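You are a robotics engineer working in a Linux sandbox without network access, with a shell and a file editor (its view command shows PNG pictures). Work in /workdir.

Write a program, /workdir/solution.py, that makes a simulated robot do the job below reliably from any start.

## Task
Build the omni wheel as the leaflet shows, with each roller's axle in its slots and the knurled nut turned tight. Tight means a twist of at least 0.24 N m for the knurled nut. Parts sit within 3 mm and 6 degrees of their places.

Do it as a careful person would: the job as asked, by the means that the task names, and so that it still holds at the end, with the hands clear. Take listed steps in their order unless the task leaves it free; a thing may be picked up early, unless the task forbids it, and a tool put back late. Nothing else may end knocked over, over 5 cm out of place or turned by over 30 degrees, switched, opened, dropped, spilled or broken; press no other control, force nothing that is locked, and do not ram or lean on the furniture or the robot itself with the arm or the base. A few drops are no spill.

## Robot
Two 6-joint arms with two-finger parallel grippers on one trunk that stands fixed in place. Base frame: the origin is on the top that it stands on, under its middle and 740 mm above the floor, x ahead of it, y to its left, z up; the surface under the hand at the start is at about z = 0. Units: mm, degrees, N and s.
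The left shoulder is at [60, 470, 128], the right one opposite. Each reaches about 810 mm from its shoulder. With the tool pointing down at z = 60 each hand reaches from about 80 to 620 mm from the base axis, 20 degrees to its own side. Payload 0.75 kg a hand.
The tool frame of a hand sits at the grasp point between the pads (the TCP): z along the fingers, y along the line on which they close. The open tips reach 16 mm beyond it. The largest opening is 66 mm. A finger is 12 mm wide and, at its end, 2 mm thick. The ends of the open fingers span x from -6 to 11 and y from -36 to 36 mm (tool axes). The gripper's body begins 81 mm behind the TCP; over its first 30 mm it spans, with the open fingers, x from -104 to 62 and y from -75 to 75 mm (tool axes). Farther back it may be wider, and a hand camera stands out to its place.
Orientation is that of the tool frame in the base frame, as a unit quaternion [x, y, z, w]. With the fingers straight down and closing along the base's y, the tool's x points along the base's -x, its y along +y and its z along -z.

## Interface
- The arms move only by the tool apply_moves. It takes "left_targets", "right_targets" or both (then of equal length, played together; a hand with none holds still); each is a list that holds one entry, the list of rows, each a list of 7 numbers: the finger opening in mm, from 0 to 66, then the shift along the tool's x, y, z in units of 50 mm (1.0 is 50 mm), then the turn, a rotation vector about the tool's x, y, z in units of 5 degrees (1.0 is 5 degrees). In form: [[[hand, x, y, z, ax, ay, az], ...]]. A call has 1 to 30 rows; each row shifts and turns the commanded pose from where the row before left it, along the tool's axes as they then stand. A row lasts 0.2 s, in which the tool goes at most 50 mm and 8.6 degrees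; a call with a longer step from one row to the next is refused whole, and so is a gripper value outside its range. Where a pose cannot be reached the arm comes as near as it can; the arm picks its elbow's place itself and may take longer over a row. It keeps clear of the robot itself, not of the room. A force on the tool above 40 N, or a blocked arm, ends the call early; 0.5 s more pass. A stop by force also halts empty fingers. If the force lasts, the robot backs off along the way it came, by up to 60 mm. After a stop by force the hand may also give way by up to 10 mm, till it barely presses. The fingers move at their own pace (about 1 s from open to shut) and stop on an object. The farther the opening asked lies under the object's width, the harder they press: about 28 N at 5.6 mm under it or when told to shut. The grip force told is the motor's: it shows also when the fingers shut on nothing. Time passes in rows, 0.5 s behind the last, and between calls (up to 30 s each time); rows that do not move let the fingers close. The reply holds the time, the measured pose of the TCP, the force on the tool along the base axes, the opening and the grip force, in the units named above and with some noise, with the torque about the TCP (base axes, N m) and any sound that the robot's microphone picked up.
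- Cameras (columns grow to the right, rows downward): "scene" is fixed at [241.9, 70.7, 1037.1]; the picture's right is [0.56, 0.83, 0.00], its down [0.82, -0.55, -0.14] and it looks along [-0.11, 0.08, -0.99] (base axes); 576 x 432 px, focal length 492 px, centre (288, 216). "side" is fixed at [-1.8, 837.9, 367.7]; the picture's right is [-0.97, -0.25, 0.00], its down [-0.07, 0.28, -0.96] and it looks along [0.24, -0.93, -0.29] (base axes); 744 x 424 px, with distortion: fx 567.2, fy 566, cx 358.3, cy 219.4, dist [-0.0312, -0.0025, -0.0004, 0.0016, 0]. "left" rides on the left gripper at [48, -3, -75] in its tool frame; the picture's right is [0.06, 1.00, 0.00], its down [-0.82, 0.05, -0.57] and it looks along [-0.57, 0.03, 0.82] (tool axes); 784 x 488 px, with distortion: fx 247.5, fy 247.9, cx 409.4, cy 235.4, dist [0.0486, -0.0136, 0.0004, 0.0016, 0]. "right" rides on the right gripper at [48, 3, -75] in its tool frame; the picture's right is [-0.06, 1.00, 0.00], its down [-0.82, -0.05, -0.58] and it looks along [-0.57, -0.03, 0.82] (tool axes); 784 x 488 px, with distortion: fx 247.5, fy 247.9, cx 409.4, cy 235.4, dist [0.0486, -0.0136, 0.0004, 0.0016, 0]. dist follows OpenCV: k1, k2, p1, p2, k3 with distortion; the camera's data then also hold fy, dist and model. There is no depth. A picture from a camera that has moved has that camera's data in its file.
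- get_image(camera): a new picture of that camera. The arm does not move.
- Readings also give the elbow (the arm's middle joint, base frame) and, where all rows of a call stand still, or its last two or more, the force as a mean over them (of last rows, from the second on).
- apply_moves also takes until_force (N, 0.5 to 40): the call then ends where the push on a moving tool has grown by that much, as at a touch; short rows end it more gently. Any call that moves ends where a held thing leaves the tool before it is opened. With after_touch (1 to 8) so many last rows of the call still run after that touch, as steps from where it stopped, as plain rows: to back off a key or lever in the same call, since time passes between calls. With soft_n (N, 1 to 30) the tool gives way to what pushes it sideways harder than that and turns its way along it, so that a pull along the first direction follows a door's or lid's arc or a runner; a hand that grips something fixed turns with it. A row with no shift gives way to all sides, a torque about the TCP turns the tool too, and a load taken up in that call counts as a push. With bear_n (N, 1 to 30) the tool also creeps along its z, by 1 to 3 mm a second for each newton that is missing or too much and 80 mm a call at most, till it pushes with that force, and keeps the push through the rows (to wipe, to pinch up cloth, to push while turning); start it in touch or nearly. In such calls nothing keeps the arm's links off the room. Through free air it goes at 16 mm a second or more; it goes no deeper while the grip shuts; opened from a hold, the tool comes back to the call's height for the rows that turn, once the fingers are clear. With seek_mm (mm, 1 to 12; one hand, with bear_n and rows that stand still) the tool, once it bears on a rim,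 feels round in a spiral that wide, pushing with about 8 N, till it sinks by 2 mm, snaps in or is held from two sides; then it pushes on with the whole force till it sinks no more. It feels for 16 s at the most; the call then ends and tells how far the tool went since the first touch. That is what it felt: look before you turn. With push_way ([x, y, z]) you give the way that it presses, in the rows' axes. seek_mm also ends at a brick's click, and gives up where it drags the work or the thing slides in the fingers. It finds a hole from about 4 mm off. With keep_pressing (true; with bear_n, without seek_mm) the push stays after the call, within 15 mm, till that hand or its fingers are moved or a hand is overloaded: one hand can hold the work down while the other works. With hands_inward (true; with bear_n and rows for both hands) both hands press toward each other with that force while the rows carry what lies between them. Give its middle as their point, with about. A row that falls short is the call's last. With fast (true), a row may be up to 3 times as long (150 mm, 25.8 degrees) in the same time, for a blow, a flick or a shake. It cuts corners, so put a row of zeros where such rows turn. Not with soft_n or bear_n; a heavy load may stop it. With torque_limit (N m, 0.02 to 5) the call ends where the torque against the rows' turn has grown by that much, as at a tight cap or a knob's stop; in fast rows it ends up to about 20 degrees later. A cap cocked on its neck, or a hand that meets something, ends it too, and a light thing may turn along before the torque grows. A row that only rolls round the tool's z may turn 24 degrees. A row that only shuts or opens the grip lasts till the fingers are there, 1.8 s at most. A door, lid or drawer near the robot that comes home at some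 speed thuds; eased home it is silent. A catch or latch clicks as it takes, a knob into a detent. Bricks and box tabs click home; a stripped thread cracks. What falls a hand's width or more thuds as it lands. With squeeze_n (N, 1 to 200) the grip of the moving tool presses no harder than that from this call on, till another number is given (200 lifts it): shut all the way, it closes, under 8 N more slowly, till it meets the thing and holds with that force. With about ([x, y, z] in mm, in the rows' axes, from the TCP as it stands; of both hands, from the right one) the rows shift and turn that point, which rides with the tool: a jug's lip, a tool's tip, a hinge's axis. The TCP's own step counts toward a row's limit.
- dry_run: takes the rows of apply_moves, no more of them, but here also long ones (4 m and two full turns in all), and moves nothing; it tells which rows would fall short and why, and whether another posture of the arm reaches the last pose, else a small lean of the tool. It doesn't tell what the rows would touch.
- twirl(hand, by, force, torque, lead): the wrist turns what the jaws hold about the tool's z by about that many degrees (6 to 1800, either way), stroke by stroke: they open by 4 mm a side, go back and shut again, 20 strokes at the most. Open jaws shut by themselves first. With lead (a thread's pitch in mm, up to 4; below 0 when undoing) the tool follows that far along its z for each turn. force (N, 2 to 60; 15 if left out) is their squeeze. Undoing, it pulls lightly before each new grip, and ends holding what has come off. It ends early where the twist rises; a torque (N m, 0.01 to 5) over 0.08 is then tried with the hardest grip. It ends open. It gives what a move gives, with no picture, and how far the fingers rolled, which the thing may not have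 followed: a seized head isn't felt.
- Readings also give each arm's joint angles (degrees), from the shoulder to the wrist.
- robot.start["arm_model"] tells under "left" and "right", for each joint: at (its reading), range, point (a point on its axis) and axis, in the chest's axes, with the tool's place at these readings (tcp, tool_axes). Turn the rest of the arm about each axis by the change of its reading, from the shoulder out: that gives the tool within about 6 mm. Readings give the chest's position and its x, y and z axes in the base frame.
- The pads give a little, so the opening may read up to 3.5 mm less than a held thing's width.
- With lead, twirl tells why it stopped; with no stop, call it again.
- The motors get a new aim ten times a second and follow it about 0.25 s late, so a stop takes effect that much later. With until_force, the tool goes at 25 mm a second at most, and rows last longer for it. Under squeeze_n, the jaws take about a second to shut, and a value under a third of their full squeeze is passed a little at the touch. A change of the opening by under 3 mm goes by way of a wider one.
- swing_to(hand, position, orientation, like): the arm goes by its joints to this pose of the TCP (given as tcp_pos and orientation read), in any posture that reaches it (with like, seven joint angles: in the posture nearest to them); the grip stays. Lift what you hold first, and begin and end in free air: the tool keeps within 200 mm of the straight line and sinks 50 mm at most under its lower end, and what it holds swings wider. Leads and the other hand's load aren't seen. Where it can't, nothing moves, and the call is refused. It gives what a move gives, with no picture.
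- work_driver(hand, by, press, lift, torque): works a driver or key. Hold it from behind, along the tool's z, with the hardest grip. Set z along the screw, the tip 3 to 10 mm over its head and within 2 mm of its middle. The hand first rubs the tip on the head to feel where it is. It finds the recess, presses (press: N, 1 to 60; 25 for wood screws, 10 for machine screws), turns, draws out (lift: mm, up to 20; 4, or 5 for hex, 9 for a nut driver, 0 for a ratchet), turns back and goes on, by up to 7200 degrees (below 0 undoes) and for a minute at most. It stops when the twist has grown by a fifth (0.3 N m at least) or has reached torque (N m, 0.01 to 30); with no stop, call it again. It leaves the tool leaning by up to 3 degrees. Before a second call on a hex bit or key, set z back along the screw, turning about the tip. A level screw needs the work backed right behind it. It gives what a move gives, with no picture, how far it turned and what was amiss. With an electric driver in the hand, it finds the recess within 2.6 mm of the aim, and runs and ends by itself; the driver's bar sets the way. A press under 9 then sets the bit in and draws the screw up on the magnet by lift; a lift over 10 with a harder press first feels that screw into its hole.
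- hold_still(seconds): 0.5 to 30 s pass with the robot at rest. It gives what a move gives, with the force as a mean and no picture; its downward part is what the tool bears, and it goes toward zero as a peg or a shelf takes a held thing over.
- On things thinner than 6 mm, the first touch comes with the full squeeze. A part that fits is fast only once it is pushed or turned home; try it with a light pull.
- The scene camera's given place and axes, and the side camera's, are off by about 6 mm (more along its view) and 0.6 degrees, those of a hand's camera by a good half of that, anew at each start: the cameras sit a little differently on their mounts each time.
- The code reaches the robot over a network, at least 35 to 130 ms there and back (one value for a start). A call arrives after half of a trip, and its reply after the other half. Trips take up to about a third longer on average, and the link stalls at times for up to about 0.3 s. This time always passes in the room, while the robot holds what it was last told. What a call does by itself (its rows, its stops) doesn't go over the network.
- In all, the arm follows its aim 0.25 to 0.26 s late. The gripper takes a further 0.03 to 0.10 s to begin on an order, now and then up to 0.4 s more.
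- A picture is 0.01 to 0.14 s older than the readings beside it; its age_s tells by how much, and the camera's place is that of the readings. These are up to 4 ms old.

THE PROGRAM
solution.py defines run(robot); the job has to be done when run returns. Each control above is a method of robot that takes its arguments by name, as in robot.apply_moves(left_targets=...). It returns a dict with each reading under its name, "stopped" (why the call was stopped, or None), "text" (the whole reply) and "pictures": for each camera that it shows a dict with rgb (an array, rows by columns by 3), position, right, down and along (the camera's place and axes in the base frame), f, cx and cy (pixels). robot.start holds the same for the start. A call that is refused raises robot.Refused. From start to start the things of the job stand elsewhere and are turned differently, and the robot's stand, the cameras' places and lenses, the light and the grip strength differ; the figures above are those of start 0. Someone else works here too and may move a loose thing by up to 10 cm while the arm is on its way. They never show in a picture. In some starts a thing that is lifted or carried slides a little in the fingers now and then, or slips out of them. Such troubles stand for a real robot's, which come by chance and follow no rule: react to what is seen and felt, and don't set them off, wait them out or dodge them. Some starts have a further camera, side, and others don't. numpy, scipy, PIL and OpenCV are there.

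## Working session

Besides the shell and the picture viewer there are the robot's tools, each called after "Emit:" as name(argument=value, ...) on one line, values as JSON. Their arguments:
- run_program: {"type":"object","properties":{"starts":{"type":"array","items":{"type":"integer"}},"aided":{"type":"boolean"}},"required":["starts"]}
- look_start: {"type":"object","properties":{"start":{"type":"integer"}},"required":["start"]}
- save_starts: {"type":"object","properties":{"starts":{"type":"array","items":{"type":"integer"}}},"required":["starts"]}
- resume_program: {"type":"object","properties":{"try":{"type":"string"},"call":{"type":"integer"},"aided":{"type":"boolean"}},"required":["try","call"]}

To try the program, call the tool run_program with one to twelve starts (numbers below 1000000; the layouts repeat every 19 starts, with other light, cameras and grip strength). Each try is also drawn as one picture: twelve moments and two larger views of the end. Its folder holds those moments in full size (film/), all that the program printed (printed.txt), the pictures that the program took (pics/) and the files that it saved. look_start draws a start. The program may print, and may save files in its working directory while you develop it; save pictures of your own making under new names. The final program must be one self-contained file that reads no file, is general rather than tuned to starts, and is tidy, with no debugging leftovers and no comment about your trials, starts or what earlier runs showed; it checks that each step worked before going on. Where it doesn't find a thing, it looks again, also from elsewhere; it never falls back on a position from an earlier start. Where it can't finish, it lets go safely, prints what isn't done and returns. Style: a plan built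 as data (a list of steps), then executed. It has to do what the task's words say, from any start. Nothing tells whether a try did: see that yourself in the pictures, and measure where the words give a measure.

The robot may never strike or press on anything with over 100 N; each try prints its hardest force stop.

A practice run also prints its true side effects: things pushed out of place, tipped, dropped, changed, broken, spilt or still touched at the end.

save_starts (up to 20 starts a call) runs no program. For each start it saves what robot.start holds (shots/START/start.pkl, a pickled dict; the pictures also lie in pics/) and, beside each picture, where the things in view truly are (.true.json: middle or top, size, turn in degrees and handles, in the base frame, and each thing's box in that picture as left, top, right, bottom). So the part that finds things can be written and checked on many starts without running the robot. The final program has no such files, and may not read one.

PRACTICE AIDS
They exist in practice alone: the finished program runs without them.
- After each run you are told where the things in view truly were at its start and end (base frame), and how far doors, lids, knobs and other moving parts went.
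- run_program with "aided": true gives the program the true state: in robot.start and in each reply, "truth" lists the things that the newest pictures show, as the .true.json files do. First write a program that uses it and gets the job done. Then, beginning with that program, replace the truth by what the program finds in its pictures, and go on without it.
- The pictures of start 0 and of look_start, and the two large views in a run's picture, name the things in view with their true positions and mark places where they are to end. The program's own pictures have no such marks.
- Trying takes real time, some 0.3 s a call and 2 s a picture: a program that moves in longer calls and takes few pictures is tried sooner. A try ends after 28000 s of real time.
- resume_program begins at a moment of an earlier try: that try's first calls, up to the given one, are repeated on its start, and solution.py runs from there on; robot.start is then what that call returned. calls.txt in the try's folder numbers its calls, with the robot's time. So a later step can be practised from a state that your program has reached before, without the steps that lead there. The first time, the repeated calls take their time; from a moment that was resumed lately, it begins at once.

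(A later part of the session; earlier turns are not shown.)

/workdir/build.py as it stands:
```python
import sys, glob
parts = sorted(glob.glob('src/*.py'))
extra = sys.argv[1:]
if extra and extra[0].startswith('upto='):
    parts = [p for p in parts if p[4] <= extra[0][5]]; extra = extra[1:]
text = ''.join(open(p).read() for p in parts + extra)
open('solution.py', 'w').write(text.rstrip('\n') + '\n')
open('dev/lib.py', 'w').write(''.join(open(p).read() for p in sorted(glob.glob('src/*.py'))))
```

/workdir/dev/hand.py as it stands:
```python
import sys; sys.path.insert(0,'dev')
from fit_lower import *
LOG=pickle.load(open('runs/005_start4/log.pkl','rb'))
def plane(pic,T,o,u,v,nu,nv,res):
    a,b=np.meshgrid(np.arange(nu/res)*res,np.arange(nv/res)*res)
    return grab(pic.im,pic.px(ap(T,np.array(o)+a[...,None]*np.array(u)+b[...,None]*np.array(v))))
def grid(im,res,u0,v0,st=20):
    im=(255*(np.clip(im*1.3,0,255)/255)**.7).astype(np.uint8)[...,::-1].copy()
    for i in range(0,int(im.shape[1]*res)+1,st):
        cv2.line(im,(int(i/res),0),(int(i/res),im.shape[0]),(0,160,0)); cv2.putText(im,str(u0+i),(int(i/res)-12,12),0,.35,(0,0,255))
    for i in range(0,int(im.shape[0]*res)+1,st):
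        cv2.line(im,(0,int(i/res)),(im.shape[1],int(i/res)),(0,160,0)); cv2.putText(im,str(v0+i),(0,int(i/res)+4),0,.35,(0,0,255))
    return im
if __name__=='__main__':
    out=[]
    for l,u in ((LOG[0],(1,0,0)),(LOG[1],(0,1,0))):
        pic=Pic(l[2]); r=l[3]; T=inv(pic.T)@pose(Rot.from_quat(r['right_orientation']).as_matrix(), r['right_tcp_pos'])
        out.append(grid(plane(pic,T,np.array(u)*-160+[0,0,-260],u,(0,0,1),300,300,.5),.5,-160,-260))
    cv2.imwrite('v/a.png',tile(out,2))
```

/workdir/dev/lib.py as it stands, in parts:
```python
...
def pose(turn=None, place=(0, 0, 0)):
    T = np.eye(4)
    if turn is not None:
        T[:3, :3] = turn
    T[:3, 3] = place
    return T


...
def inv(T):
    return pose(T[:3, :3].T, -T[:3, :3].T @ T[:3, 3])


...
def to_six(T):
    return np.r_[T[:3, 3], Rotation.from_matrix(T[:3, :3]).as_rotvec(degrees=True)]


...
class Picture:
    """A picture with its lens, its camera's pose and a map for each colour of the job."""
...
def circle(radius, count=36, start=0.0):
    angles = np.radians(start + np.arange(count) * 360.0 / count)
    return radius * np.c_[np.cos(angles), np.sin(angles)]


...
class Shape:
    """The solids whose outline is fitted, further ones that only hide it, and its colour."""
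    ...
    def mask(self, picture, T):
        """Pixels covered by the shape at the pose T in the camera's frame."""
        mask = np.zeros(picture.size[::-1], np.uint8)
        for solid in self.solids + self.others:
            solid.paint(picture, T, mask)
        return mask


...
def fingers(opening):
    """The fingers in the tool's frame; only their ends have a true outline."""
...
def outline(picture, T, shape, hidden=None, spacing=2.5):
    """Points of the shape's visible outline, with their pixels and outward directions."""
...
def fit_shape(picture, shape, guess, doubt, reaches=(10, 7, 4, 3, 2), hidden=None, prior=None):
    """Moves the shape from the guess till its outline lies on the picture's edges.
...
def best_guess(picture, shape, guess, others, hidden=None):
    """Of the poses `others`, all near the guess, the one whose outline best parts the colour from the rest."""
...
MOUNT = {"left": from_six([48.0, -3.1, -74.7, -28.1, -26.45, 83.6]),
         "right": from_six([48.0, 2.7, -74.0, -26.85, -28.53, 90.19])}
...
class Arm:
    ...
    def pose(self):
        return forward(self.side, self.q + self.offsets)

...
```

```bash
cd /workdir && cat src/a_geometry.py src/b_vision.py
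```

```text
"""Builds the omni wheel of the leaflet: lower hub, six rollers, upper hub, knurled nut.

The arms' readings are some millimetres and degrees off, so every part is placed by sight:
shape models are fitted to the hand cameras' pictures, which gives each part's pose relative
to the fingers.  Lengths are in mm, angles in degrees, poses are 4 x 4 matrices.
"""
import math

import cv2
import numpy as np
from scipy.spatial.transform import Rotation

# ---------------------------------------------------------------------------- poses

UP = np.array([0.0, 0.0, 1.0])
DOWN = np.diag([-1.0, 1.0, -1.0])


def rx(deg):
    c, s = math.cos(math.radians(deg)), math.sin(math.radians(deg))
    return np.array([[1, 0, 0], [0, c, -s], [0, s, c]])


def ry(deg):
    c, s = math.cos(math.radians(deg)), math.sin(math.radians(deg))
    return np.array([[c, 0, s], [0, 1, 0], [-s, 0, c]])


def rz(deg):
    c, s = math.cos(math.radians(deg)), math.sin(math.radians(deg))
    return np.array([[c, -s, 0], [s, c, 0], [0, 0, 1]])


def pose(turn=None, place=(0, 0, 0)):
    T = np.eye(4)
    if turn is not None:
        T[:3, :3] = turn
    T[:3, 3] = place
    return T


def shift(x=0.0, y=0.0, z=0.0):
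    return pose(None, (x, y, z))


def inv(T):
    return pose(T[:3, :3].T, -T[:3, :3].T @ T[:3, 3])


def carry(T, points):
    return np.asarray(points) @ T[:3, :3].T + T[:3, 3]


def from_six(v):
    """Pose from a shift and a rotation vector."""
    return pose(Rotation.from_rotvec(v[3:6], degrees=True).as_matrix(), v[:3])


def to_six(T):
    return np.r_[T[:3, 3], Rotation.from_matrix(T[:3, :3]).as_rotvec(degrees=True)]


def norm(v):
    return float(np.linalg.norm(v))


def wrap(deg, period=360.0):
    return (deg + period / 2) % period - period / 2


def heading(T):
    return math.degrees(math.atan2(T[1, 0], T[0, 0]))


def tilt(T):
    return math.degrees(math.acos(min(1.0, abs(T[2, 2]))))


def flat(T, z=0.0):
    """The pose laid level at height z."""
    return pose(rz(heading(T)), (T[0, 3], T[1, 3], z))


def apart(A, B):
    """Distance between two poses as seen from above."""
    return norm(A[:2, 3] - B[:2, 3])


def ramp(values, low, high):
    return np.clip((values - low) / (high - low), 0, 1).astype(np.float32)


# ---------------------------------------------------------------------------- kinematics

SIGN = {"left": -1.0, "right": 1.0}
UPPER_ARM, ELBOW_CRANK = math.hypot(60, 300), math.degrees(math.atan2(60, 300))
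FOREARM, HAND = 300.0, 199.8
JOINT_LOW = np.array([-165.0, -100.0, 24.0, -70.0, 14.0, -168.0])
JOINT_HIGH = np.array([165.0, 66.0, 173.0, 70.0, 122.0, 168.0])


def shoulder(side):
    return np.array([60.0, -470.0 * SIGN[side], 128.0])


def chain(side, q):
    """Elbow, wrist and tool pose for six joint angles."""
    s = SIGN[side]
    swing = rz(s * q[0])
    elbow = shoulder(side) + swing @ ry(q[1] + ELBOW_CRANK)[:, 2] * UPPER_ARM
    fore = swing @ ry(q[1] + q[2])
    wrist = elbow + fore[:, 2] * FOREARM
    turn = fore @ rz(s * q[3]) @ ry(q[4]) @ rz(s * q[5])
    return elbow, wrist, pose(turn, wrist + turn[:, 2] * HAND)


def forward(side, q):
    return chain(side, q)[2]


def inverse(side, T):
    """Joint angles (elbow up) for a tool pose; beyond reach the arm comes out stretched."""
    s = SIGN[side]
    w = T[:3, 3] - T[:3, 2] * HAND - shoulder(side)
    swing = math.degrees(math.atan2(w[1], w[0]))
    c = float(np.clip((w @ w - UPPER_ARM ** 2 - FOREARM ** 2) / (2 * UPPER_ARM * FOREARM), -1, 1))
    bend = math.acos(c)
    lean = math.atan2(math.hypot(w[0], w[1]), w[2]) - math.atan2(FOREARM * math.sin(bend), UPPER_ARM + FOREARM * c)
    lift, elbow = math.degrees(lean) - ELBOW_CRANK, math.degrees(bend) + ELBOW_CRANK
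    M = (rz(swing) @ ry(lift + elbow)).T @ T[:3, :3]
    wrist = np.degrees([s * math.atan2(M[1, 2], M[0, 2]), math.acos(np.clip(M[2, 2], -1, 1)),
                        s * math.atan2(M[2, 1], -M[2, 0])])
    return np.r_[s * swing, lift, elbow, wrist]


# ---------------------------------------------------------------------------- pictures

def sample(image, uv):
    uv = np.asarray(uv, np.float32)
    return cv2.remap(image, uv[..., 0], uv[..., 1], cv2.INTER_LINEAR, borderMode=cv2.BORDER_REPLICATE)


def opened(mask, size):
    return cv2.morphologyEx(mask.astype(np.uint8), cv2.MORPH_OPEN, np.ones((size, size), np.uint8))


class Picture:
    """A picture with its lens, its camera's pose and a map for each colour of the job."""

    def __init__(self, data, camera=None):
        self.image = data["rgb"].astype(np.float32)
        self.size = np.array(self.image.shape[1::-1])
        self.focal = np.array([data["f"], data.get("fy", data["f"])])
        self.centre = np.array([data["cx"], data["cy"]])
        self.lens = np.array(data.get("dist", np.zeros(5)), float)
        if camera is None:
            axes = np.array([data["right"], data["down"], data["along"]]).T
            camera = pose(Rotation.from_matrix(axes).as_matrix(), data["position"])
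        self.camera = camera
        smooth = cv2.GaussianBlur(self.image, (0, 0), 0.7)
        pixels = smooth[::4, ::4].reshape(-1, 3)
        level = pixels.mean(1)
        grey = (level > 0.55 * np.percentile(level, 90)) & (np.ptp(pixels, axis=1) < 0.3 * level)
        balanced = smooth / np.median(pixels[grey] if grey.any() else pixels + 1, 0)
        red, green, blue = np.log(balanced + 0.05).transpose(2, 0, 1)
        self.light = balanced.max(2)
        colour = ramp(np.abs(blue - red), 0.2, 0.5)
        warm, yellow = ramp(red - blue, 0.25, 0.75), ramp((green - blue) - 1.15 * (red - green), -0.1, 0.2)
        self.maps = {"blue": ramp(blue - red, 0.08, 0.38), "orange": warm * (1 - yellow), "yellow": warm * yellow,
                     "black": ramp(self.light, 0.68, 0.48) * (1 - colour)}
        self.blackness = (-2.0 * np.log(self.light + 0.05) - colour).astype(np.float32)

    def pixel(self, points):
        """Pixels of points given in the camera's frame."""
        depth = np.maximum(points[..., 2], 1.0)
        x, y = points[..., 0] / depth, points[..., 1] / depth
        r2 = x * x + y * y
        k1, k2, p1, p2, k3 = self.lens
        r = np.minimum(r2, 4.0)
        gain = 1 + r * (k1 + r * (k2 + r * k3))
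        return np.stack([x * gain + 2 * p1 * x * y + p2 * (r2 + 2 * x * x),
                         y * gain + 2 * p2 * x * y + p1 * (r2 + 2 * y * y)], -1) * self.focal + self.centre

    def project(self, points):
        """Pixels of points in the room, and whether each lies in the picture."""
        local = carry(inv(self.camera), points)
        uv = self.pixel(local)
        return uv, (uv >= 0).all(-1) & (uv <= self.size - 1).all(-1) & (local[..., 2] > 5)

    def on_level(self, uv, z):
        """Where the rays of pixels meet the height z."""
        K = np.array([[self.focal[0], 0, self.centre[0]], [0, self.focal[1], self.centre[1]], [0, 0, 1]])
        xy = cv2.undistortPoints(np.asarray(uv, float).reshape(-1, 1, 2), K, self.lens).reshape(-1, 2)
        rays = np.c_[xy, np.ones(len(xy))] @ self.camera[:3, :3].T
        eye = self.camera[:3, 3]
        return eye + rays * ((z - eye[2]) / np.minimum(rays[:, 2:], -1e-3))

    def black_things(self):
        """Pixels taken by fingers, arms and rollers, with a margin."""
        return cv2.dilate(opened((self.maps["black"] > 0.5) & (self.light < 0.5), 5), np.ones((5, 5), np.uint8))


# ---------------------------------------------------------------------------- shapes

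class Loft:
    """A solid spanned by rings of equally many corners, each running counter-clockwise."""

    def __init__(self, rings):
        self.corners = V = np.asarray(rings, float)
        W = np.roll(V, -1, 1)
        self.normals = np.cross(W[1:] - V[:-1], V[1:] - W[:-1])
        self.middles = (V[1:] + V[:-1] + W[1:] + W[:-1]) / 4
        self.caps = [-np.cross(V[0], W[0]).sum(0), np.cross(V[-1], W[-1]).sum(0)]

    def moved(self, T):
        return Loft(carry(T, self.corners))

    def facing(self, eye):
        return np.einsum("ijk,ijk->ij", self.normals, eye - self.middles) > 0

    def rim(self, eye):
        """Both ends of the edges that part faces turned to the eye from faces turned away."""
        V, front = self.corners, self.facing(eye)
        count = V.shape[1]
        caps = [np.full(count, normal @ (eye - V[i, 0]) > 0) for normal, i in zip(self.caps, (0, -1))]
        bands = np.vstack([caps[0], front, caps[1]])
        i, j = np.nonzero(bands[1:] != bands[:-1])
        k, m = np.nonzero(front != np.roll(front, 1, 1))
        a, b = np.vstack([V[i, j], V[k + 1, m]]), np.vstack([V[i, (j + 1) % count], V[k, m]])
        keep = np.r_[bands[1:][i, j], front[k, m]][:, None]
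        return np.where(keep, a, b), np.where(keep, b, a)

    def paint(self, picture, T, mask):
        uv = np.round(np.clip(picture.pixel(carry(T, self.corners)), -3000, 3000) * 16).astype(np.int32)
        nxt = np.roll(uv, -1, 1)
        for quad in np.stack([uv[:-1], nxt[:-1], nxt[1:], uv[1:]], 2)[self.facing(inv(T)[:3, 3])]:
            cv2.fillConvexPoly(mask, quad, 1, cv2.LINE_8, 4)
        for cap in (uv[0], uv[-1]):
            cv2.fillPoly(mask, [cap], 1, cv2.LINE_8, 4)


def ring(xy, z):
    return np.c_[xy, np.full(len(xy), z)]


def prism(xy, low, high):
    return Loft([ring(xy, low), ring(xy, high)])


def circle(radius, count=36, start=0.0):
    angles = np.radians(start + np.arange(count) * 360.0 / count)
    return radius * np.c_[np.cos(angles), np.sin(angles)]


def star(half_gap):
    """Outline of a hub from one side of the gap that opens along +x."""
    half = np.array(half_gap, float)
    start = math.asin(half[-1, 1] / HUB_RADIUS)
    angles = np.linspace(start, math.pi / 3 - start, 6)
    sector = np.vstack([half[::-1] * [1, -1], half, HUB_RADIUS * np.c_[np.cos(angles), np.sin(angles)]])
    return np.vstack([sector @ rz(60 * k)[:2, :2].T for k in range(6)])


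class Shape:
    """The solids whose outline is fitted, further ones that only hide it, and its colour."""

    def __init__(self, colour, solids, others=()):
        self.colour, self.solids, self.others = colour, list(solids), list(others)

    def mask(self, picture, T):
        """Pixels covered by the shape at the pose T in the camera's frame."""
        mask = np.zeros(picture.size[::-1], np.uint8)
        for solid in self.solids + self.others:
            solid.paint(picture, T, mask)
        return mask


HUB_RADIUS, HUB_TOP, BOLT_TOP = 61.0, 15.0, 46.0
SLOT_RADIUS, AXLE_HEIGHT = 52.0, 12.0
ROLLER_RADIUS, BOSS_RADIUS, BOSS_TOP, NUT_RADIUS, NUT_HEIGHT = 11.5, 22.0, 19.5, 17.0, 15.0
GAP = [(25.0, 8.52), (38.5, 15.83)]
SLOT = [(49.6, 15.83), (49.6, 22.7), (54.4, 22.7), (54.4, 15.83)]
ALONG_X = pose(np.array([[0.0, 0, 1], [1, 0, 0], [0, 1, 0]]))

LOWER_HUB = Shape("blue", [prism(star(GAP), 0, 10), prism(star(GAP + SLOT), 10, 14.6)],
                  [prism(circle(14, 6, 30), 14, 23), prism(circle(6.3, 16), 23, BOLT_TOP)])
UPPER_HUB = Shape("orange", [prism(star(GAP), 0, 8.0), prism(circle(BOSS_RADIUS, 48), 8.0, 18.8)])
NUT = Shape("yellow", [prism(circle(NUT_RADIUS, 48), 0, NUT_HEIGHT)])
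ROLLER = Shape("black", [Loft([ring(circle(ROLLER_RADIUS - 1.8 * t * t, 40), 15 * t)
                               for t in np.linspace(-1, 1, 7)]).moved(ALONG_X)],
               [prism(circle(2.4, 12), -22, 22).moved(ALONG_X)])
TIP = 16.0


def fingers(opening):
    """The fingers in the tool's frame; only their ends have a true outline."""
    sections = {TIP: [(-1.93, 0), (8, 0), (8, 1.67), (-1.93, 1.67)],
                -20: [(-14.7, 3.46), (12, 3.46), (15.22, 17.24), (-6.7, 17.24)],
                -50: [(-26, 5), (30, 5), (30, 36), (-26, 36)]}
    ends, roots = [], []
    for side in (1, -1):
        rings = {z: ring((np.array(xy) + [0, opening / 2])[::side] * [1, side], z) for z, xy in sections.items()}
        ends.append(Loft([rings[-20], rings[TIP]]))
        roots.append(Loft([rings[-50], rings[-20]]))
    return Shape("black", ends, roots)


# ---------------------------------------------------------------------------- fitting shapes to pictures

def outline(picture, T, shape, hidden=None, spacing=2.5):
    """Points of the shape's visible outline, with their pixels and outward directions."""
    a, b = (np.vstack(part) for part in zip(*(solid.rim(inv(T)[:3, 3]) for solid in shape.solids)))
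    length = np.linalg.norm(picture.pixel(carry(T, a)) - picture.pixel(carry(T, b)), axis=1)
    ends = np.cumsum(np.minimum(length, 150.0))
    marks = np.arange(spacing / 2, ends[-1], spacing)
    edge = np.searchsorted(ends, marks)
    points = b[edge] + (a - b)[edge] * ((ends[edge] - marks) / np.minimum(length[edge], 150.0))[:, None]
    uv = picture.pixel(carry(T, points))
    along = picture.pixel(carry(T, points + 0.01 * (b - a)[edge])) - uv
    out = along[:, ::-1] * [-1, 1] / (np.linalg.norm(along, axis=1, keepdims=True) + 1e-12)

    def covered(mask, distance):
        at = np.clip(np.round(uv + distance * out).astype(int), 0, picture.size - 1)
        return mask[at[:, 1], at[:, 0]] > 0

    own = shape.mask(picture, T)
    keep = (uv > 4).all(1) & (uv < picture.size - 5).all(1) & ~covered(own, 1.8) & ~covered(own, 3.5)
    if hidden is not None:
        keep &= ~(covered(hidden, -2.5) | covered(hidden, 0) | covered(hidden, 2.5))
    return points[keep], uv[keep], out[keep]


def find_edges(picture, colour, uv, out, reach):
    """How far along each direction the colour ends, and whether it was seen to end."""
    steps = np.arange(-reach - 3, reach + 3.01, 0.5)
    grid = uv[:, None] + steps[None, :, None] * out[:, None]
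    across = (out[:, ::-1] * [-1, 1])[:, None]
    rgb = sum(sample(picture.image, grid + k * across) for k in (-1, 0, 1)) / 3
    slope = np.pad(np.linalg.norm(rgb[:, 2:] - rgb[:, :-2], axis=2), ((0, 0), (1, 1)))
    inside = sample(picture.maps[colour], grid)
    level = sample(picture.blackness, grid) if colour == "black" else inside
    drop = np.pad(np.minimum(level[:, :-8] - level[:, 8:], 1) * (inside[:, :-8] > 0.45), ((0, 0), (4, 4)))
    peak = (slope >= np.roll(slope, 1, 1)) & (slope > np.roll(slope, -1, 1)) & (drop > 0.4)
    score = peak * drop * np.sqrt(np.minimum(slope, 25)) * np.exp(-0.5 * (steps / (0.8 * reach)) ** 2)
    rows, best = np.arange(len(uv)), score.argmax(1).clip(1, len(steps) - 2)
    before, top, after = (slope[rows, best + k] for k in (-1, 0, 1))
    return steps[best] + 0.25 * (before - after) / np.minimum(before - 2 * top + after, -1e-6), score[rows, best] > 0


class Fit:
    """A shape's pose in the room; how many outline points agree, what share they are, how sure the pose is."""

    def __init__(self, T, count=0, share=0.0, spread=None):
        self.pose, self.count, self.share = T, count, share
        self.spread = np.full(6, np.inf) if spread is None else spread

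    def good(self, count, share):
        return self.count >= count and self.share >= share


def fit_shape(picture, shape, guess, doubt, reaches=(10, 7, 4, 3, 2), hidden=None, prior=None):
    """Moves the shape from the guess till its outline lies on the picture's edges.

    doubt: how far the shape may lie from the prior (else the guess), along and about its own axes.
    """
    T = inv(picture.camera) @ guess
    anchor = inv(inv(picture.camera) @ (guess if prior is None else prior))
    stiffness = 1 / np.asarray(doubt, float) ** 2
    for reach in reaches:
        points, uv, out = outline(picture, T, shape, hidden)
        total = len(points)
        if total < 8:
            return Fit(guess)
        offset, seen = find_edges(picture, shape.colour, uv, out, reach)
        if seen.sum() < 8:
            return Fit(guess)
        points, edges, out = points[seen], (uv + out * offset[:, None])[seen], out[seen]
        noise = max(reach / 5, 0.4)
        for _ in range(4):
            uv = picture.pixel(carry(T, points))
            miss = ((edges - uv) * out).sum(1)
            J = np.stack([((picture.pixel(carry(T @ probe, points)) - uv) * out).sum(1) for probe in PROBES], 1) * 100
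            weight = 1 / (noise * (1 + (miss / (1.5 * noise)) ** 2)) ** 2
            H = J.T @ (J * weight[:, None]) + np.diag(stiffness)
            T = T @ from_six(np.linalg.solve(H, J.T @ (weight * miss) - stiffness * to_six(anchor @ T)))
    count = int((np.abs(miss) < 0.9).sum())
    return Fit(picture.camera @ T, count, count / total, np.sqrt(np.diag(np.linalg.inv(H))))


PROBES = [from_six(0.01 * axis) for axis in np.eye(6)]


def best_guess(picture, shape, guess, others, hidden=None):
    """Of the poses `others`, all near the guess, the one whose outline best parts the colour from the rest."""
    points, _, out = outline(picture, inv(picture.camera) @ guess, shape, hidden, 4.0)
    if not len(points):
        return guess
    uv = picture.project(np.stack([carry(T, points) for T in others]))[0]
    colour = picture.maps[shape.colour]
    return others[int((sample(colour, uv - 2.5 * out) - sample(colour, uv + 2.5 * out)).sum(1).argmax())]


def match_hub(picture, colour, z, middle, reach, blind=None):
    """Level pose and score (1 at best) of the hub outline that fits the colour best within reach of middle."""
    cell, half = 2.0, 35
    span = np.arange(-half - int(reach / cell), half + int(reach / cell) + 1) * cell
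    x, y = np.meshgrid(middle[0] + span, middle[1] + span)
    floor = np.stack([x, y, np.full_like(x, z)], -1)
    uv, seen = picture.project(floor)
    if blind is not None:
        seen &= ~blind(floor)
    top = sample(picture.maps[colour], uv) * seen
    rest = (1 - top) * (1 - 0.7 * sample(picture.maps["black"], uv)) * seen
    best = (-np.inf, None)
    for yaw in range(0, 60, 4):
        inner = np.zeros((2 * half + 1,) * 2, np.uint8)
        cv2.fillPoly(inner, [np.round((star(GAP) @ rz(yaw)[:2, :2].T / cell + half) * 16).astype(np.int32)], 1, 8, 4)
        outer = cv2.circle(np.zeros_like(inner), (half, half), half, 1, -1) > cv2.dilate(inner, np.ones((3, 3)))
        score = (cv2.matchTemplate((top - 0.5 * rest).astype(np.float32), inner.astype(np.float32), cv2.TM_CCORR)
                 - cv2.matchTemplate(top.astype(np.float32), outer.astype(np.float32), cv2.TM_CCORR)) / inner.sum()
        _, value, _, (i, j) = cv2.minMaxLoc(score)
        if value > best[0]:
            best = (value, pose(rz(yaw), (x[j + half, i + half], y[j + half, i + half], 0)))
    return best[1], best[0]
```

```bash
cd /workdir && cat src/c_arm.py dev/t_calib.py
```

```text
# ---------------------------------------------------------------------------- one arm

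MOUNT = {"left": from_six([48.0, -3.1, -74.7, -28.1, -26.45, 83.6]),
         "right": from_six([48.0, 2.7, -74.0, -26.85, -28.53, 90.19])}
WIDE = 66.0


class Setback(Exception):
    """A step did not go as meant."""


class Arm:
    """One arm with its hand camera.

    Poses given to it are true ones: the errors of the joints' readings (`offsets`) and of the
    camera's mount are learnt from pictures.  Friction holds each joint until its command leads
    it by some angle; these angles (`leads`, for either way) are learnt from the moves.
    """

    def __init__(self, robot, side):
        self.robot, self.side = robot, side
        self.mount = MOUNT[side]
        self.offsets = np.zeros(6)
        self.leads = {1: np.array([0.18, 0.35, 0.45, 0.3, 0.15, 0.2]),
                      -1: np.array([-0.18, -2.0, -0.25, -0.3, -0.4, -0.2])}
        self.read(robot.start)
        self.restart()
        self.grip = min(self.opening, WIDE)

    def read(self, reply):
        """Takes the readings; the TCP's reading refines the coarser ones of the joints."""
        self.reply = reply
        self.told = pose(Rotation.from_quat(reply[self.side + "_orientation"]).as_matrix(),
                         reply[self.side + "_tcp_pos"])
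        q = np.delete(np.array(reply[self.side + "_joint angles"], float), 2)
        place = forward(self.side, q)[:3, 3]
        J = np.stack([forward(self.side, q + 0.01 * e)[:3, 3] - place for e in np.eye(6)], 1) * 100
        self.q = q + np.linalg.pinv(J) @ (self.told[:3, 3] - place)
        self.opening = reply[self.side + "_opening"]
        self.force = np.array(reply[self.side + "_ft_force"], float)
        self.torque = np.array(reply[self.side + "_ft_torque"], float)

    def restart(self):
        """After a stop the robot takes the measured pose as the commanded one."""
        self.command = self.told
        self.aim = self.q.copy()

    @property
    def pose(self):
        return forward(self.side, self.q + self.offsets)

    def joints(self, T):
        return inverse(self.side, T) - self.offsets

    def look(self):
        data = self.robot.get_image(camera=self.side)["pictures"][self.side]
        return Picture(data, self.pose @ self.mount)

    def rows(self, aims):
        """Rows that lead the commanded pose through these joint angles."""
        rows = []
        for aim in aims:
            target = forward(self.side, aim)
            whole = to_six(inv(self.command) @ target)
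            parts = max(1, math.ceil(norm(whole[:3]) / 48), math.ceil(norm(whole[3:]) / 8.4))
            start = self.command
            for k in range(1, parts + 1):
                T = start @ from_six(whole * k / parts)
                step = to_six(inv(self.command) @ T)
                rows.append([float(self.grip)] + (step[:3] / 50).tolist() + (step[3:] / 5).tolist())
                self.command = T
            self.aim = np.array(aim)
        return rows

    def play(self, rows, **options):
        """Sends rows; returns why they were stopped, if they were."""
        for i in range(0, len(rows), 30):
            self.read(self.robot.apply_moves(**{self.side + "_targets": [rows[i:i + 30]]}, **options))
            if self.reply["stopped"]:
                self.restart()
                return self.reply["stopped"]
        return None

    def still(self, count=1):
        return [[float(self.grip)] + [0.0] * 6 for _ in range(count)]

    def set_grip(self, opening, **options):
        self.grip = opening
        return self.play(self.still(), **options)

    def follow(self, path, **options):
        """Moves through joint angles, one to a row, leading each joint by its friction."""
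        path = np.vstack([self.q, path])
        lead, aims = self.aim - self.q, []
        for i in range(1, len(path)):
            ahead = path[min(i + 2, len(path) - 1) if len(path) > 8 else -1] - path[i - 1]
            way = np.where(np.abs(ahead) > RESTING, np.sign(ahead), 0)
            middle, play = (self.leads[1] + self.leads[-1]) / 2, (self.leads[1] - self.leads[-1]) / 2
            wanted = np.where(way == 0, np.clip(lead, middle - 0.6 * play, middle + 0.6 * play), middle + way * play)
            if i == 1 and np.abs(wanted - lead).max() > 0.5:
                aims += [path[0] + lead + (wanted - lead) * part for part in (0.6, 0.9)]
            lead = wanted
            aims.append(path[i] + lead)
        stopped = self.play(self.rows(aims), **options)
        return stopped, path[-1] - path[max(0, len(path) - 5)], self.q - path[0]

    def glide(self, target, step=2.0, **options):
        """A straight move in free air, which also refines the friction's angles."""
        start = self.pose
        whole = to_six(inv(start) @ target)
        count = max(2, math.ceil(norm(whole[:3]) / step), math.ceil(norm(whole[3:]) / min(step, 8.0)))
        path = [self.joints(start @ from_six(whole * k / count)) for k in range(1, count + 1)]
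        stopped, last, gone = self.follow(path, **options)
        if not stopped and step <= 10:
            for j in np.nonzero(np.abs(last) > RESTING)[0]:
                way = int(np.sign(last[j]))
                self.leads[way][j] += 0.7 * np.clip(path[-1][j] - self.q[j], -0.6, 0.6)
        return stopped

    def settle(self, target, within=0.4, tries=6):
        """Small moves till the TCP is at the target as seen from above, and about at its height."""
        for _ in range(tries):
            miss = to_six(inv(self.pose) @ target)
            if norm(miss[:2]) < within and abs(miss[2]) < 3 * within and norm(miss[3:]) < 1.5 * within + 0.2:
                return True
            if self.glide(target, 1.5):
                break
        return False

    def calibrate_mount(self, pictures):
        """Finds how the camera sits from the fingers' ends in (picture, opening) pairs taken at one pose."""
        tool, found = self.pose, []
        for picture, opening in pictures:
            shape = fingers(opening)
            roots = Shape("black", shape.others).mask(picture, inv(self.mount))
            roots = cv2.dilate(roots, np.ones((25, 25), np.uint8))
            view = self.mount[:3, :3]
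            others = [tool @ pose(None, view @ (x, y, z)) for z in np.arange(-12, 12.1, 3)
                      for x in np.arange(-8, 8.1, 1) for y in np.arange(-8, 8.1, 1)]
            guess = best_guess(picture, shape, tool, others, roots)
            found.append(fit_shape(picture, shape, guess, (4, 4, 5, 0.3, 0.3, 0.3), (6, 4, 3, 2), roots, tool))
        return found


RESTING = np.array([0.03, 0.06, 0.05, 0.07, 0.07, 0.15])


import pickle
np.set_printoptions(precision=2, suppress=True, linewidth=170)
def run(robot):
    th = {}
    for t in robot.start['truth']: th.setdefault(t['name'], t)
    LOG = []
    L, R = Arm(robot, 'left'), Arm(robot, 'right')
    def snap(A, tag):
        r = robot.get_image(camera=A.side); LOG.append((tag, A.side, r['pictures'][A.side], A.q.copy(), A.opening, A.told))
    def park(A): A.glide(pose(DOWN, (230, -SIGN[A.side]*330, 220)), 40)
    park(L); park(R)
    for A in (L, R):
        s = SIGN[A.side]
        A.glide(pose(DOWN, (220, -s*120, 160)), 40)
        snap(A, 'finger'); A.set_grip(24); snap(A, 'finger'); A.set_grip(66)
        for name in ('lower hub', 'upper hub'):
            c = np.array(th[name]['centre'], float)
            for yaw, h, ti in ((s*10, 130, 0), (s*70, 130, 0), (s*130, 130, 0), (s*70, 75, 0), (s*70, 100, -20)):
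                T = pose(rz(yaw) @ DOWN @ ry(ti), (c[0], c[1], h))
                q = A.joints(T)
                if (q < JOINT_LOW).any() or (q > JOINT_HIGH).any() or c[0] < 140: continue
                A.glide(T @ shift(z=-15), 40); A.glide(T, 4)
                e0 = to_six(inv(T) @ A.pose)
                t0 = A.reply['t']; ok = A.settle(T)
                print(A.side, name, yaw, h, e0, ok, round((A.reply['t']-t0)), to_six(inv(T) @ A.pose)[:3], A.leads[1], A.leads[-1])
                snap(A, name)
            A.glide(pose(rz(s*40) @ DOWN, (220, -s*120, 160)), 40)
        park(A)
    pickle.dump((th, LOG), open('log.pkl', 'wb'))
```

```bash
cd /workdir && ls runs/006_start4 runs/006_start4/pics | head -60; cat shots/4/pics/000_scene.true.json | head -60; cat dev/mont.py; cat dev/leaf.py | head -30
```

```text
runs/006_start4:
calls.txt
film
film.png
log.pkl
pics
printed.txt
solution.py

runs/006_start4/pics:
000_left.json
000_left.png
000_right.json
000_right.png
000_scene.json
000_scene.png
000_side.json
000_side.png
005_left.json
005_left.png
007_left.json
007_left.png
019_left.json
019_left.png
024_left.json
024_left.png
028_left.json
028_left.png
036_left.json
036_left.png
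047_left.json
047_left.png
053_right.json
053_right.png
055_right.json
055_right.png
066_right.json
066_right.png
077_right.json
077_right.png
081_right.json
081_right.png
092_right.json
092_right.png
098_right.json
098_right.png
110_right.json
110_right.png
121_right.json
121_right.png
127_right.json
127_right.png
137_right.json
137_right.png
141_right.json
141_right.png
{"time_s": 0.0, "things": [{"name": "lower hub", "centre": [323.0, 7.0, 23.0], "size": [118.0, 122.0, 46.0], "yaw": 22.0, "tilt": 0, "foot_top_z": [0.0, 46.0], "box": [284, 215, 337, 269]}, {"name": "roller", "centre": [93.0, 149.0, 12.0], "size": [44.0, 23.0, 23.0], "yaw": 86.0, "tilt": 0, "foot_top_z": [0.0, 23.0], "box": [192, 204, 203, 222]}, {"name": "roller", "centre": [336.0, 121.0, 12.0], "size": [44.0, 23.0, 23.0], "yaw": -11.0, "tilt": 0, "foot_top_z": [0.0, 23.0], "box": [292, 189, 311, 199]}, {"name": "roller", "centre": [191.0, 48.0, 12.0], "size": [44.0, 23.0, 23.0], "yaw": 12.0, "tilt": 0, "foot_top_z": [0.0, 23.0], "box": [242, 235, 259, 249]}, {"name": "roller", "centre": [345.0, 355.0, 12.0], "size": [44.0, 23.0, 23.0], "yaw": 32.0, "tilt": 0, "foot_top_z": [0.0, 23.0], "box": [268, 94, 280, 109]}, {"name": "roller", "centre": [203.0, 359.0, 12.0], "size": [44.0, 23.0, 23.0], "yaw": -53.0, "tilt": 0, "foot_top_z": [0.0, 23.0], "box": [210, 110, 226, 124]}, {"name": "roller", "centre": [424.0, 209.0, 12.0], "size": [44.0, 23.0, 23.0], "yaw": -71.0, "tilt": 0, "foot_top_z": [0.0, 23.0], "box": [319, 141, 333, 155]}, {"name": "upper hub", "centre": [310.0, -191.0, 10.0], "size": [118.0, 122.0, 20.0], "yaw": -37.0, "tilt": 0, "foot_top_z": [0.0, 20.0], "box": [305, 311, 360, 355]}, {"name": "knurled nut", "centre": [313.0, -312.0, 8.0], "size": [34.0, 34.0, 15.0], "yaw": 82.0, "tilt": 0, "foot_top_z":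 [0.0, 15.0], "box": [343, 373, 358, 389]}, {"name": "roller holder", "centre": [305.0, 230.0, 10.0], "size": [132.0, 128.0, 21.0], "yaw": -90.0, "tilt": 0, "foot_top_z": [0.0, 21.0], "box": [241, 123, 309, 189]}, {"name": "leaflet", "centre": [587.0, 16.0, 133.0], "size": [420.0, 193.0, 265.0], "yaw": -85.0, "tilt": 0, "foot_top_z": [0.0, 265.0], "box": [344, 71, 523, 305]}, {"name": "parts bin", "centre": [590.0, 500.0, 63.0], "size": [150.0, 235.0, 125.0], "yaw": -90.0, "tilt": 0, "foot_top_z": [0.0, 125.0], "handles": [[476.0, 500.0, 65.0]], "box": [300, 0, 418, 60]}]}import sys, cv2, numpy as np
# usage: mont.py out cols scale [x0,y0,x1,y1] files...
out, cols, sc = sys.argv[1], int(sys.argv[2]), float(sys.argv[3]); fs = sys.argv[4:]
crop=None; gamma=1
while fs[0][0] in 'cg' and fs[0][1]=='=':
    if fs[0][0]=='c': crop=[int(v) for v in fs[0][2:].split(',')]
    else: gamma=float(fs[0][2:])
    fs=fs[1:]
ims=[]
for f in fs:
    im=cv2.imread(f)
    if crop: im=im[crop[1]:crop[3],crop[0]:crop[2]]
    if gamma!=1: im=(255*(im/255.)**gamma).astype(np.uint8)
    im=cv2.resize(im,None,fx=sc,fy=sc,interpolation=cv2.INTER_CUBIC if sc>1 else cv2.INTER_AREA)
    cv2.putText(im,f.split('/')[-1][:-4],(3,14),0,.5,(0,255,0),1); ims.append(im)
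h=max(i.shape[0] for i in ims); w=max(i.shape[1] for i in ims)
ims=[np.pad(i,((0,h-i.shape[0]),(0,w-i.shape[1]),(0,0))) for i in ims]
while len(ims)%cols: ims.append(ims[0]*0)
cv2.imwrite(out,np.vstack([np.hstack(ims[i:i+cols]) for i in range(0,len(ims),cols)]))
import sys, json, glob; sys.path.insert(0,'dev')
from hand import *
def truth(st):
    th={}
    for f in glob.glob(f'shots/{st}/pics/*.true.json'):
        for t in json.load(open(f))['things']: th[(t['name'],tuple(t['centre']))]=t
    return list(th.values())
if __name__=='__main__':
    out=[]
    for st,cam in ((1,'scene'),(15,'scene'),(10,'scene'),(5,'scene'),(0,'side'),(7,'side')):
        pic=Pic(pickle.load(open(f'shots/{st}/start.pkl','rb'))['pictures'][cam]); t=[t for t in truth(st) if t['name']=='leaflet'][0]
        T=inv(pic.T)@pose(rz(t['yaw']),[*t['centre'][:2],0]); a=np.radians(28); u=np.array([0,np.sin(a),np.cos(a)])
        out.append(grid(plane(pic,T,np.array([-240,-96,0])+u*330,(1,0,0),-u,480,360,.8),.8,-240,-330,30))
    cv2.imwrite('v/a.png',tile(out,3))
```

View /workdir/start0/pics/000_scene.png

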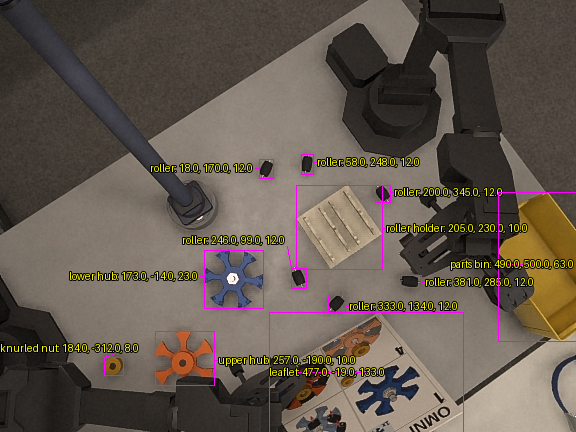

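```bash
cd /workdir && python3 build.py dev/t_calib.py && cat > dev/u.py <<'EOF'
import sys, pickle, glob, json, time
sys.path.insert(0,'/workdir/dev')
from lib import *
np.set_printoptions(precision=2, suppress=True, linewidth=190)
def draw(pic, items, sc=2, crop=None, gamma=0.8):
    im = (255*(pic.image/255.)**gamma).astype(np.uint8)[..., ::-1].copy()
    im = cv2.resize(im, None, fx=sc, fy=sc, interpolation=cv2.INTER_CUBIC)
    cols=[(0,255,0),(0,0,255),(255,255,0),(255,0,255),(0,255,255)]
    for k,it in enumerate(items):
        shape, T = it[:2]; hid = it[2] if len(it)>2 else None
        p, uv, out = outline(pic, inv(pic.camera)@T, shape, hid)
        for u in uv: cv2.circle(im, tuple(np.round(((u+.5)*sc-.5)).astype(int)), 0 if sc<3 else 1, cols[k%5], -1)
    if crop: im = im[crop[1]*sc:crop[3]*sc, crop[0]*sc:crop[2]*sc]
    return im
def tile(ims, cols):
    h=max(i.shape[0] for i in ims); w=max(i.shape[1] for i in ims)
    ims=[np.pad(i,((0,h-i.shape[0]),(0,w-i.shape[1]),(0,0))) for i in ims]
    while len(ims)%cols: ims.append(ims[0]*0)
    return np.vstack([np.hstack(ims[i:i+cols]) for i in range(0,len(ims),cols)])
def truth(st):
    th={}
    for f in glob.glob(f'/workdir/shots/{st}/pics/*.true.json'):
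        for t in json.load(open(f))['things']: th[(t['name'],tuple(t['centre']))]=t
    return list(th.values())
EOF
cat > dev/an6.py <<'EOF'
from u import *
ims=[]
for st in (4,7,12,13,16,18):
    th, LOG = pickle.load(open(f'runs/006_start{st}/log.pkl','rb'))
    for side in ('left','right'):
        for tag, s, data, q, op, told in LOG:
            if s!=side or tag!='finger': continue
            mount=MOUNT[side]
            pic=Picture(data, mount); tool=np.eye(4)
            t0=time.time()
            shape = fingers(op)
            roots = Shape("black", shape.others).mask(pic, inv(mount))
            roots = cv2.dilate(roots, np.ones((25, 25), np.uint8))
            view = mount[:3, :3]
            others = [tool @ pose(None, view @ (x, y, z)) for z in np.arange(-12, 12.1, 3)
                      for x in np.arange(-8, 8.1, 1) for y in np.arange(-8, 8.1, 1)]
            guess = best_guess(pic, shape, tool, others, roots)
            f=fit_shape(pic, shape, guess, (4, 4, 5, 0.3, 0.3, 0.3), (6, 4, 3, 2), roots, tool)
            print(st, side, op, guess[:3,3], to_six(f.pose), f.count, round(f.share,2), f.spread, round(time.time()-t0,2))
            if st in (4,12): ims.append(draw(pic,[(shape,f.pose,roots)],2,(250,160,570,340)))
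cv2.imwrite('v/a.png',tile(ims,2))
EOF
python3 dev/an6.py
```

```text
4 left 66.0 [ 3.48  1.79 -1.3 ] [ 3.66  1.58 -1.31  0.1  -0.13  0.17] 166 0.99 [0.02 0.05 0.07 0.13 0.08 0.07] 0.11
4 left 24.0 [ 3.48  1.79 -1.3 ] [ 3.18  1.59 -0.08  0.09 -0.21  0.28] 127 1.0 [0.07 0.04 0.21 0.17 0.09 0.14] 0.07
4 right 66.0 [-1.87  0.89  6.06] [-2.07  1.45  7.89  0.24  0.12 -0.01] 127 0.79 [0.04 0.04 0.1  0.14 0.1  0.08] 0.08
4 right 24.0 [-1.93  1.89  6.06] [-2.15  1.43  8.02  0.01 -0.1  -0.36] 95 0.8 [0.09 0.05 0.26 0.16 0.14 0.18] 0.07
7 left 66.0 [ 1.96  3.89 -2.45] [ 2.23  3.99 -3.25  0.38  0.2  -0.1 ] 153 0.99 [0.03 0.05 0.08 0.13 0.09 0.07] 0.08
7 left 24.0 [ 2.87  3.83 -5.48] [ 1.78  3.97 -2.2   0.24  0.1  -0.07] 116 1.0 [0.09 0.04 0.24 0.15 0.12 0.15] 0.07
7 right 66.0 [-2.66  1.84  1.88] [-2.18  2.17  1.14  0.15 -0.21 -0.7 ] 136 0.95 [0.03 0.05 0.08 0.14 0.11 0.08] 0.08
7 right 23.8 [-2.66  1.84  1.88] [-2.52  2.22  1.9   0.25 -0.3  -0.72] 104 0.99 [0.09 0.05 0.24 0.18 0.15 0.17] 0.07
12 left 65.9 [ 0.09 -0.01 -3.6 ] [-0.09 -0.1  -3.01  0.12  0.12  0.35] 141 0.99 [0.02 0.06 0.07 0.14 0.11 0.08] 0.09
12 left 23.8 [ 0.09 -0.01 -3.6 ] [-0.1  -0.16 -2.94 -0.03  0.04  0.39] 98 0.94 [0.09 0.05 0.22 0.2  0.16 0.19] 0.07
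12 right 65.9 [-3.26 -3.2   4.91] [-2.54 -3.32  4.12  0.27  0.2  -0.12] 150 1.0 [0.03 0.04 0.08 0.12 0.1  0.07] 0.06
12 right 24.3 [-2.36 -3.15  1.88] [-2.48 -3.26  4.05  0.35  0.2  -0.21] 80 0.71 [0.13 0.05 0.32 0.17 0.17 0.2 ] 0.05
13 left 66.0 [ 4.81 -3.3  -0.15] [ 4.67 -2.65  0.76  0.32 -0.    0.58] 173 0.97 [0.02 0.05 0.07 0.13 0.07 0.06] 0.06
13 left 24.2 [ 3.9  -3.24  2.88] [ 4.92 -2.68  0.13  0.31 -0.09  0.69] 127 0.96 [0.08 0.05 0.23 0.16 0.08 0.13] 0.05
13 right 66.0 [-3.53  2.79  1.31] [-3.55  2.83  1.19 -0.04 -0.01 -0.25] 130 0.94 [0.03 0.05 0.08 0.13 0.13 0.08] 0.06
13 right 24.5 [-2.63  2.85 -1.72] [-3.87  2.88  1.83 -0.02 -0.1  -0.32] 84 0.86 [0.11 0.05 0.26 0.17 0.18 0.18] 0.05
16 left 65.9 [ 2.63 -0.16 -5.48] [ 2.32 -0.27 -4.1   0.03 -0.22  0.02] 147 0.96 [0.02 0.06 0.07 0.14 0.1  0.08] 0.08
16 left 23.5 [ 2.63 -0.16 -5.48] [ 2.33 -0.28 -4.11  0.09 -0.17  0.19] 106 0.95 [0.08 0.05 0.21 0.19 0.12 0.17] 0.05
16 right 65.9 [ 0.03  1.   -3.6 ] [ 0.4   1.09 -4.06 -0.25  0.05 -0.44] 137 0.96 [0.02 0.06 0.07 0.14 0.12 0.09] 0.06
16 right 23.8 [ 0.03  1.   -3.6 ] [ 0.1   1.16 -3.41 -0.   -0.01 -0.33] 103 0.97 [0.08 0.05 0.21 0.19 0.15 0.18] 0.05
18 left 65.9 [-4.38 -1.74  4.33] [-3.62 -1.71  3.2   0.35 -0.2  -0.02] 139 1.0 [0.03 0.05 0.08 0.13 0.12 0.08] 0.08
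18 left 23.4 [-4.38 -1.74  4.33] [-3.51 -1.76  2.93  0.31 -0.21  0.11] 96 0.98 [0.1  0.05 0.26 0.18 0.16 0.19] 0.07
18 right 65.9 [-5.69 -2.34 -0.42] [-5.13 -2.25 -1.07 -0.23 -0.41  0.03] 121 0.96 [0.03 0.05 0.08 0.14 0.16 0.09] 0.08
18 right 23.7 [-3.06 -2.18 -5.9 ] [-5.22 -2.23 -0.94 -0.07 -0.23  0.03] 84 0.94 [0.11 0.05 0.23 0.18 0.24 0.2 ] 0.07
```

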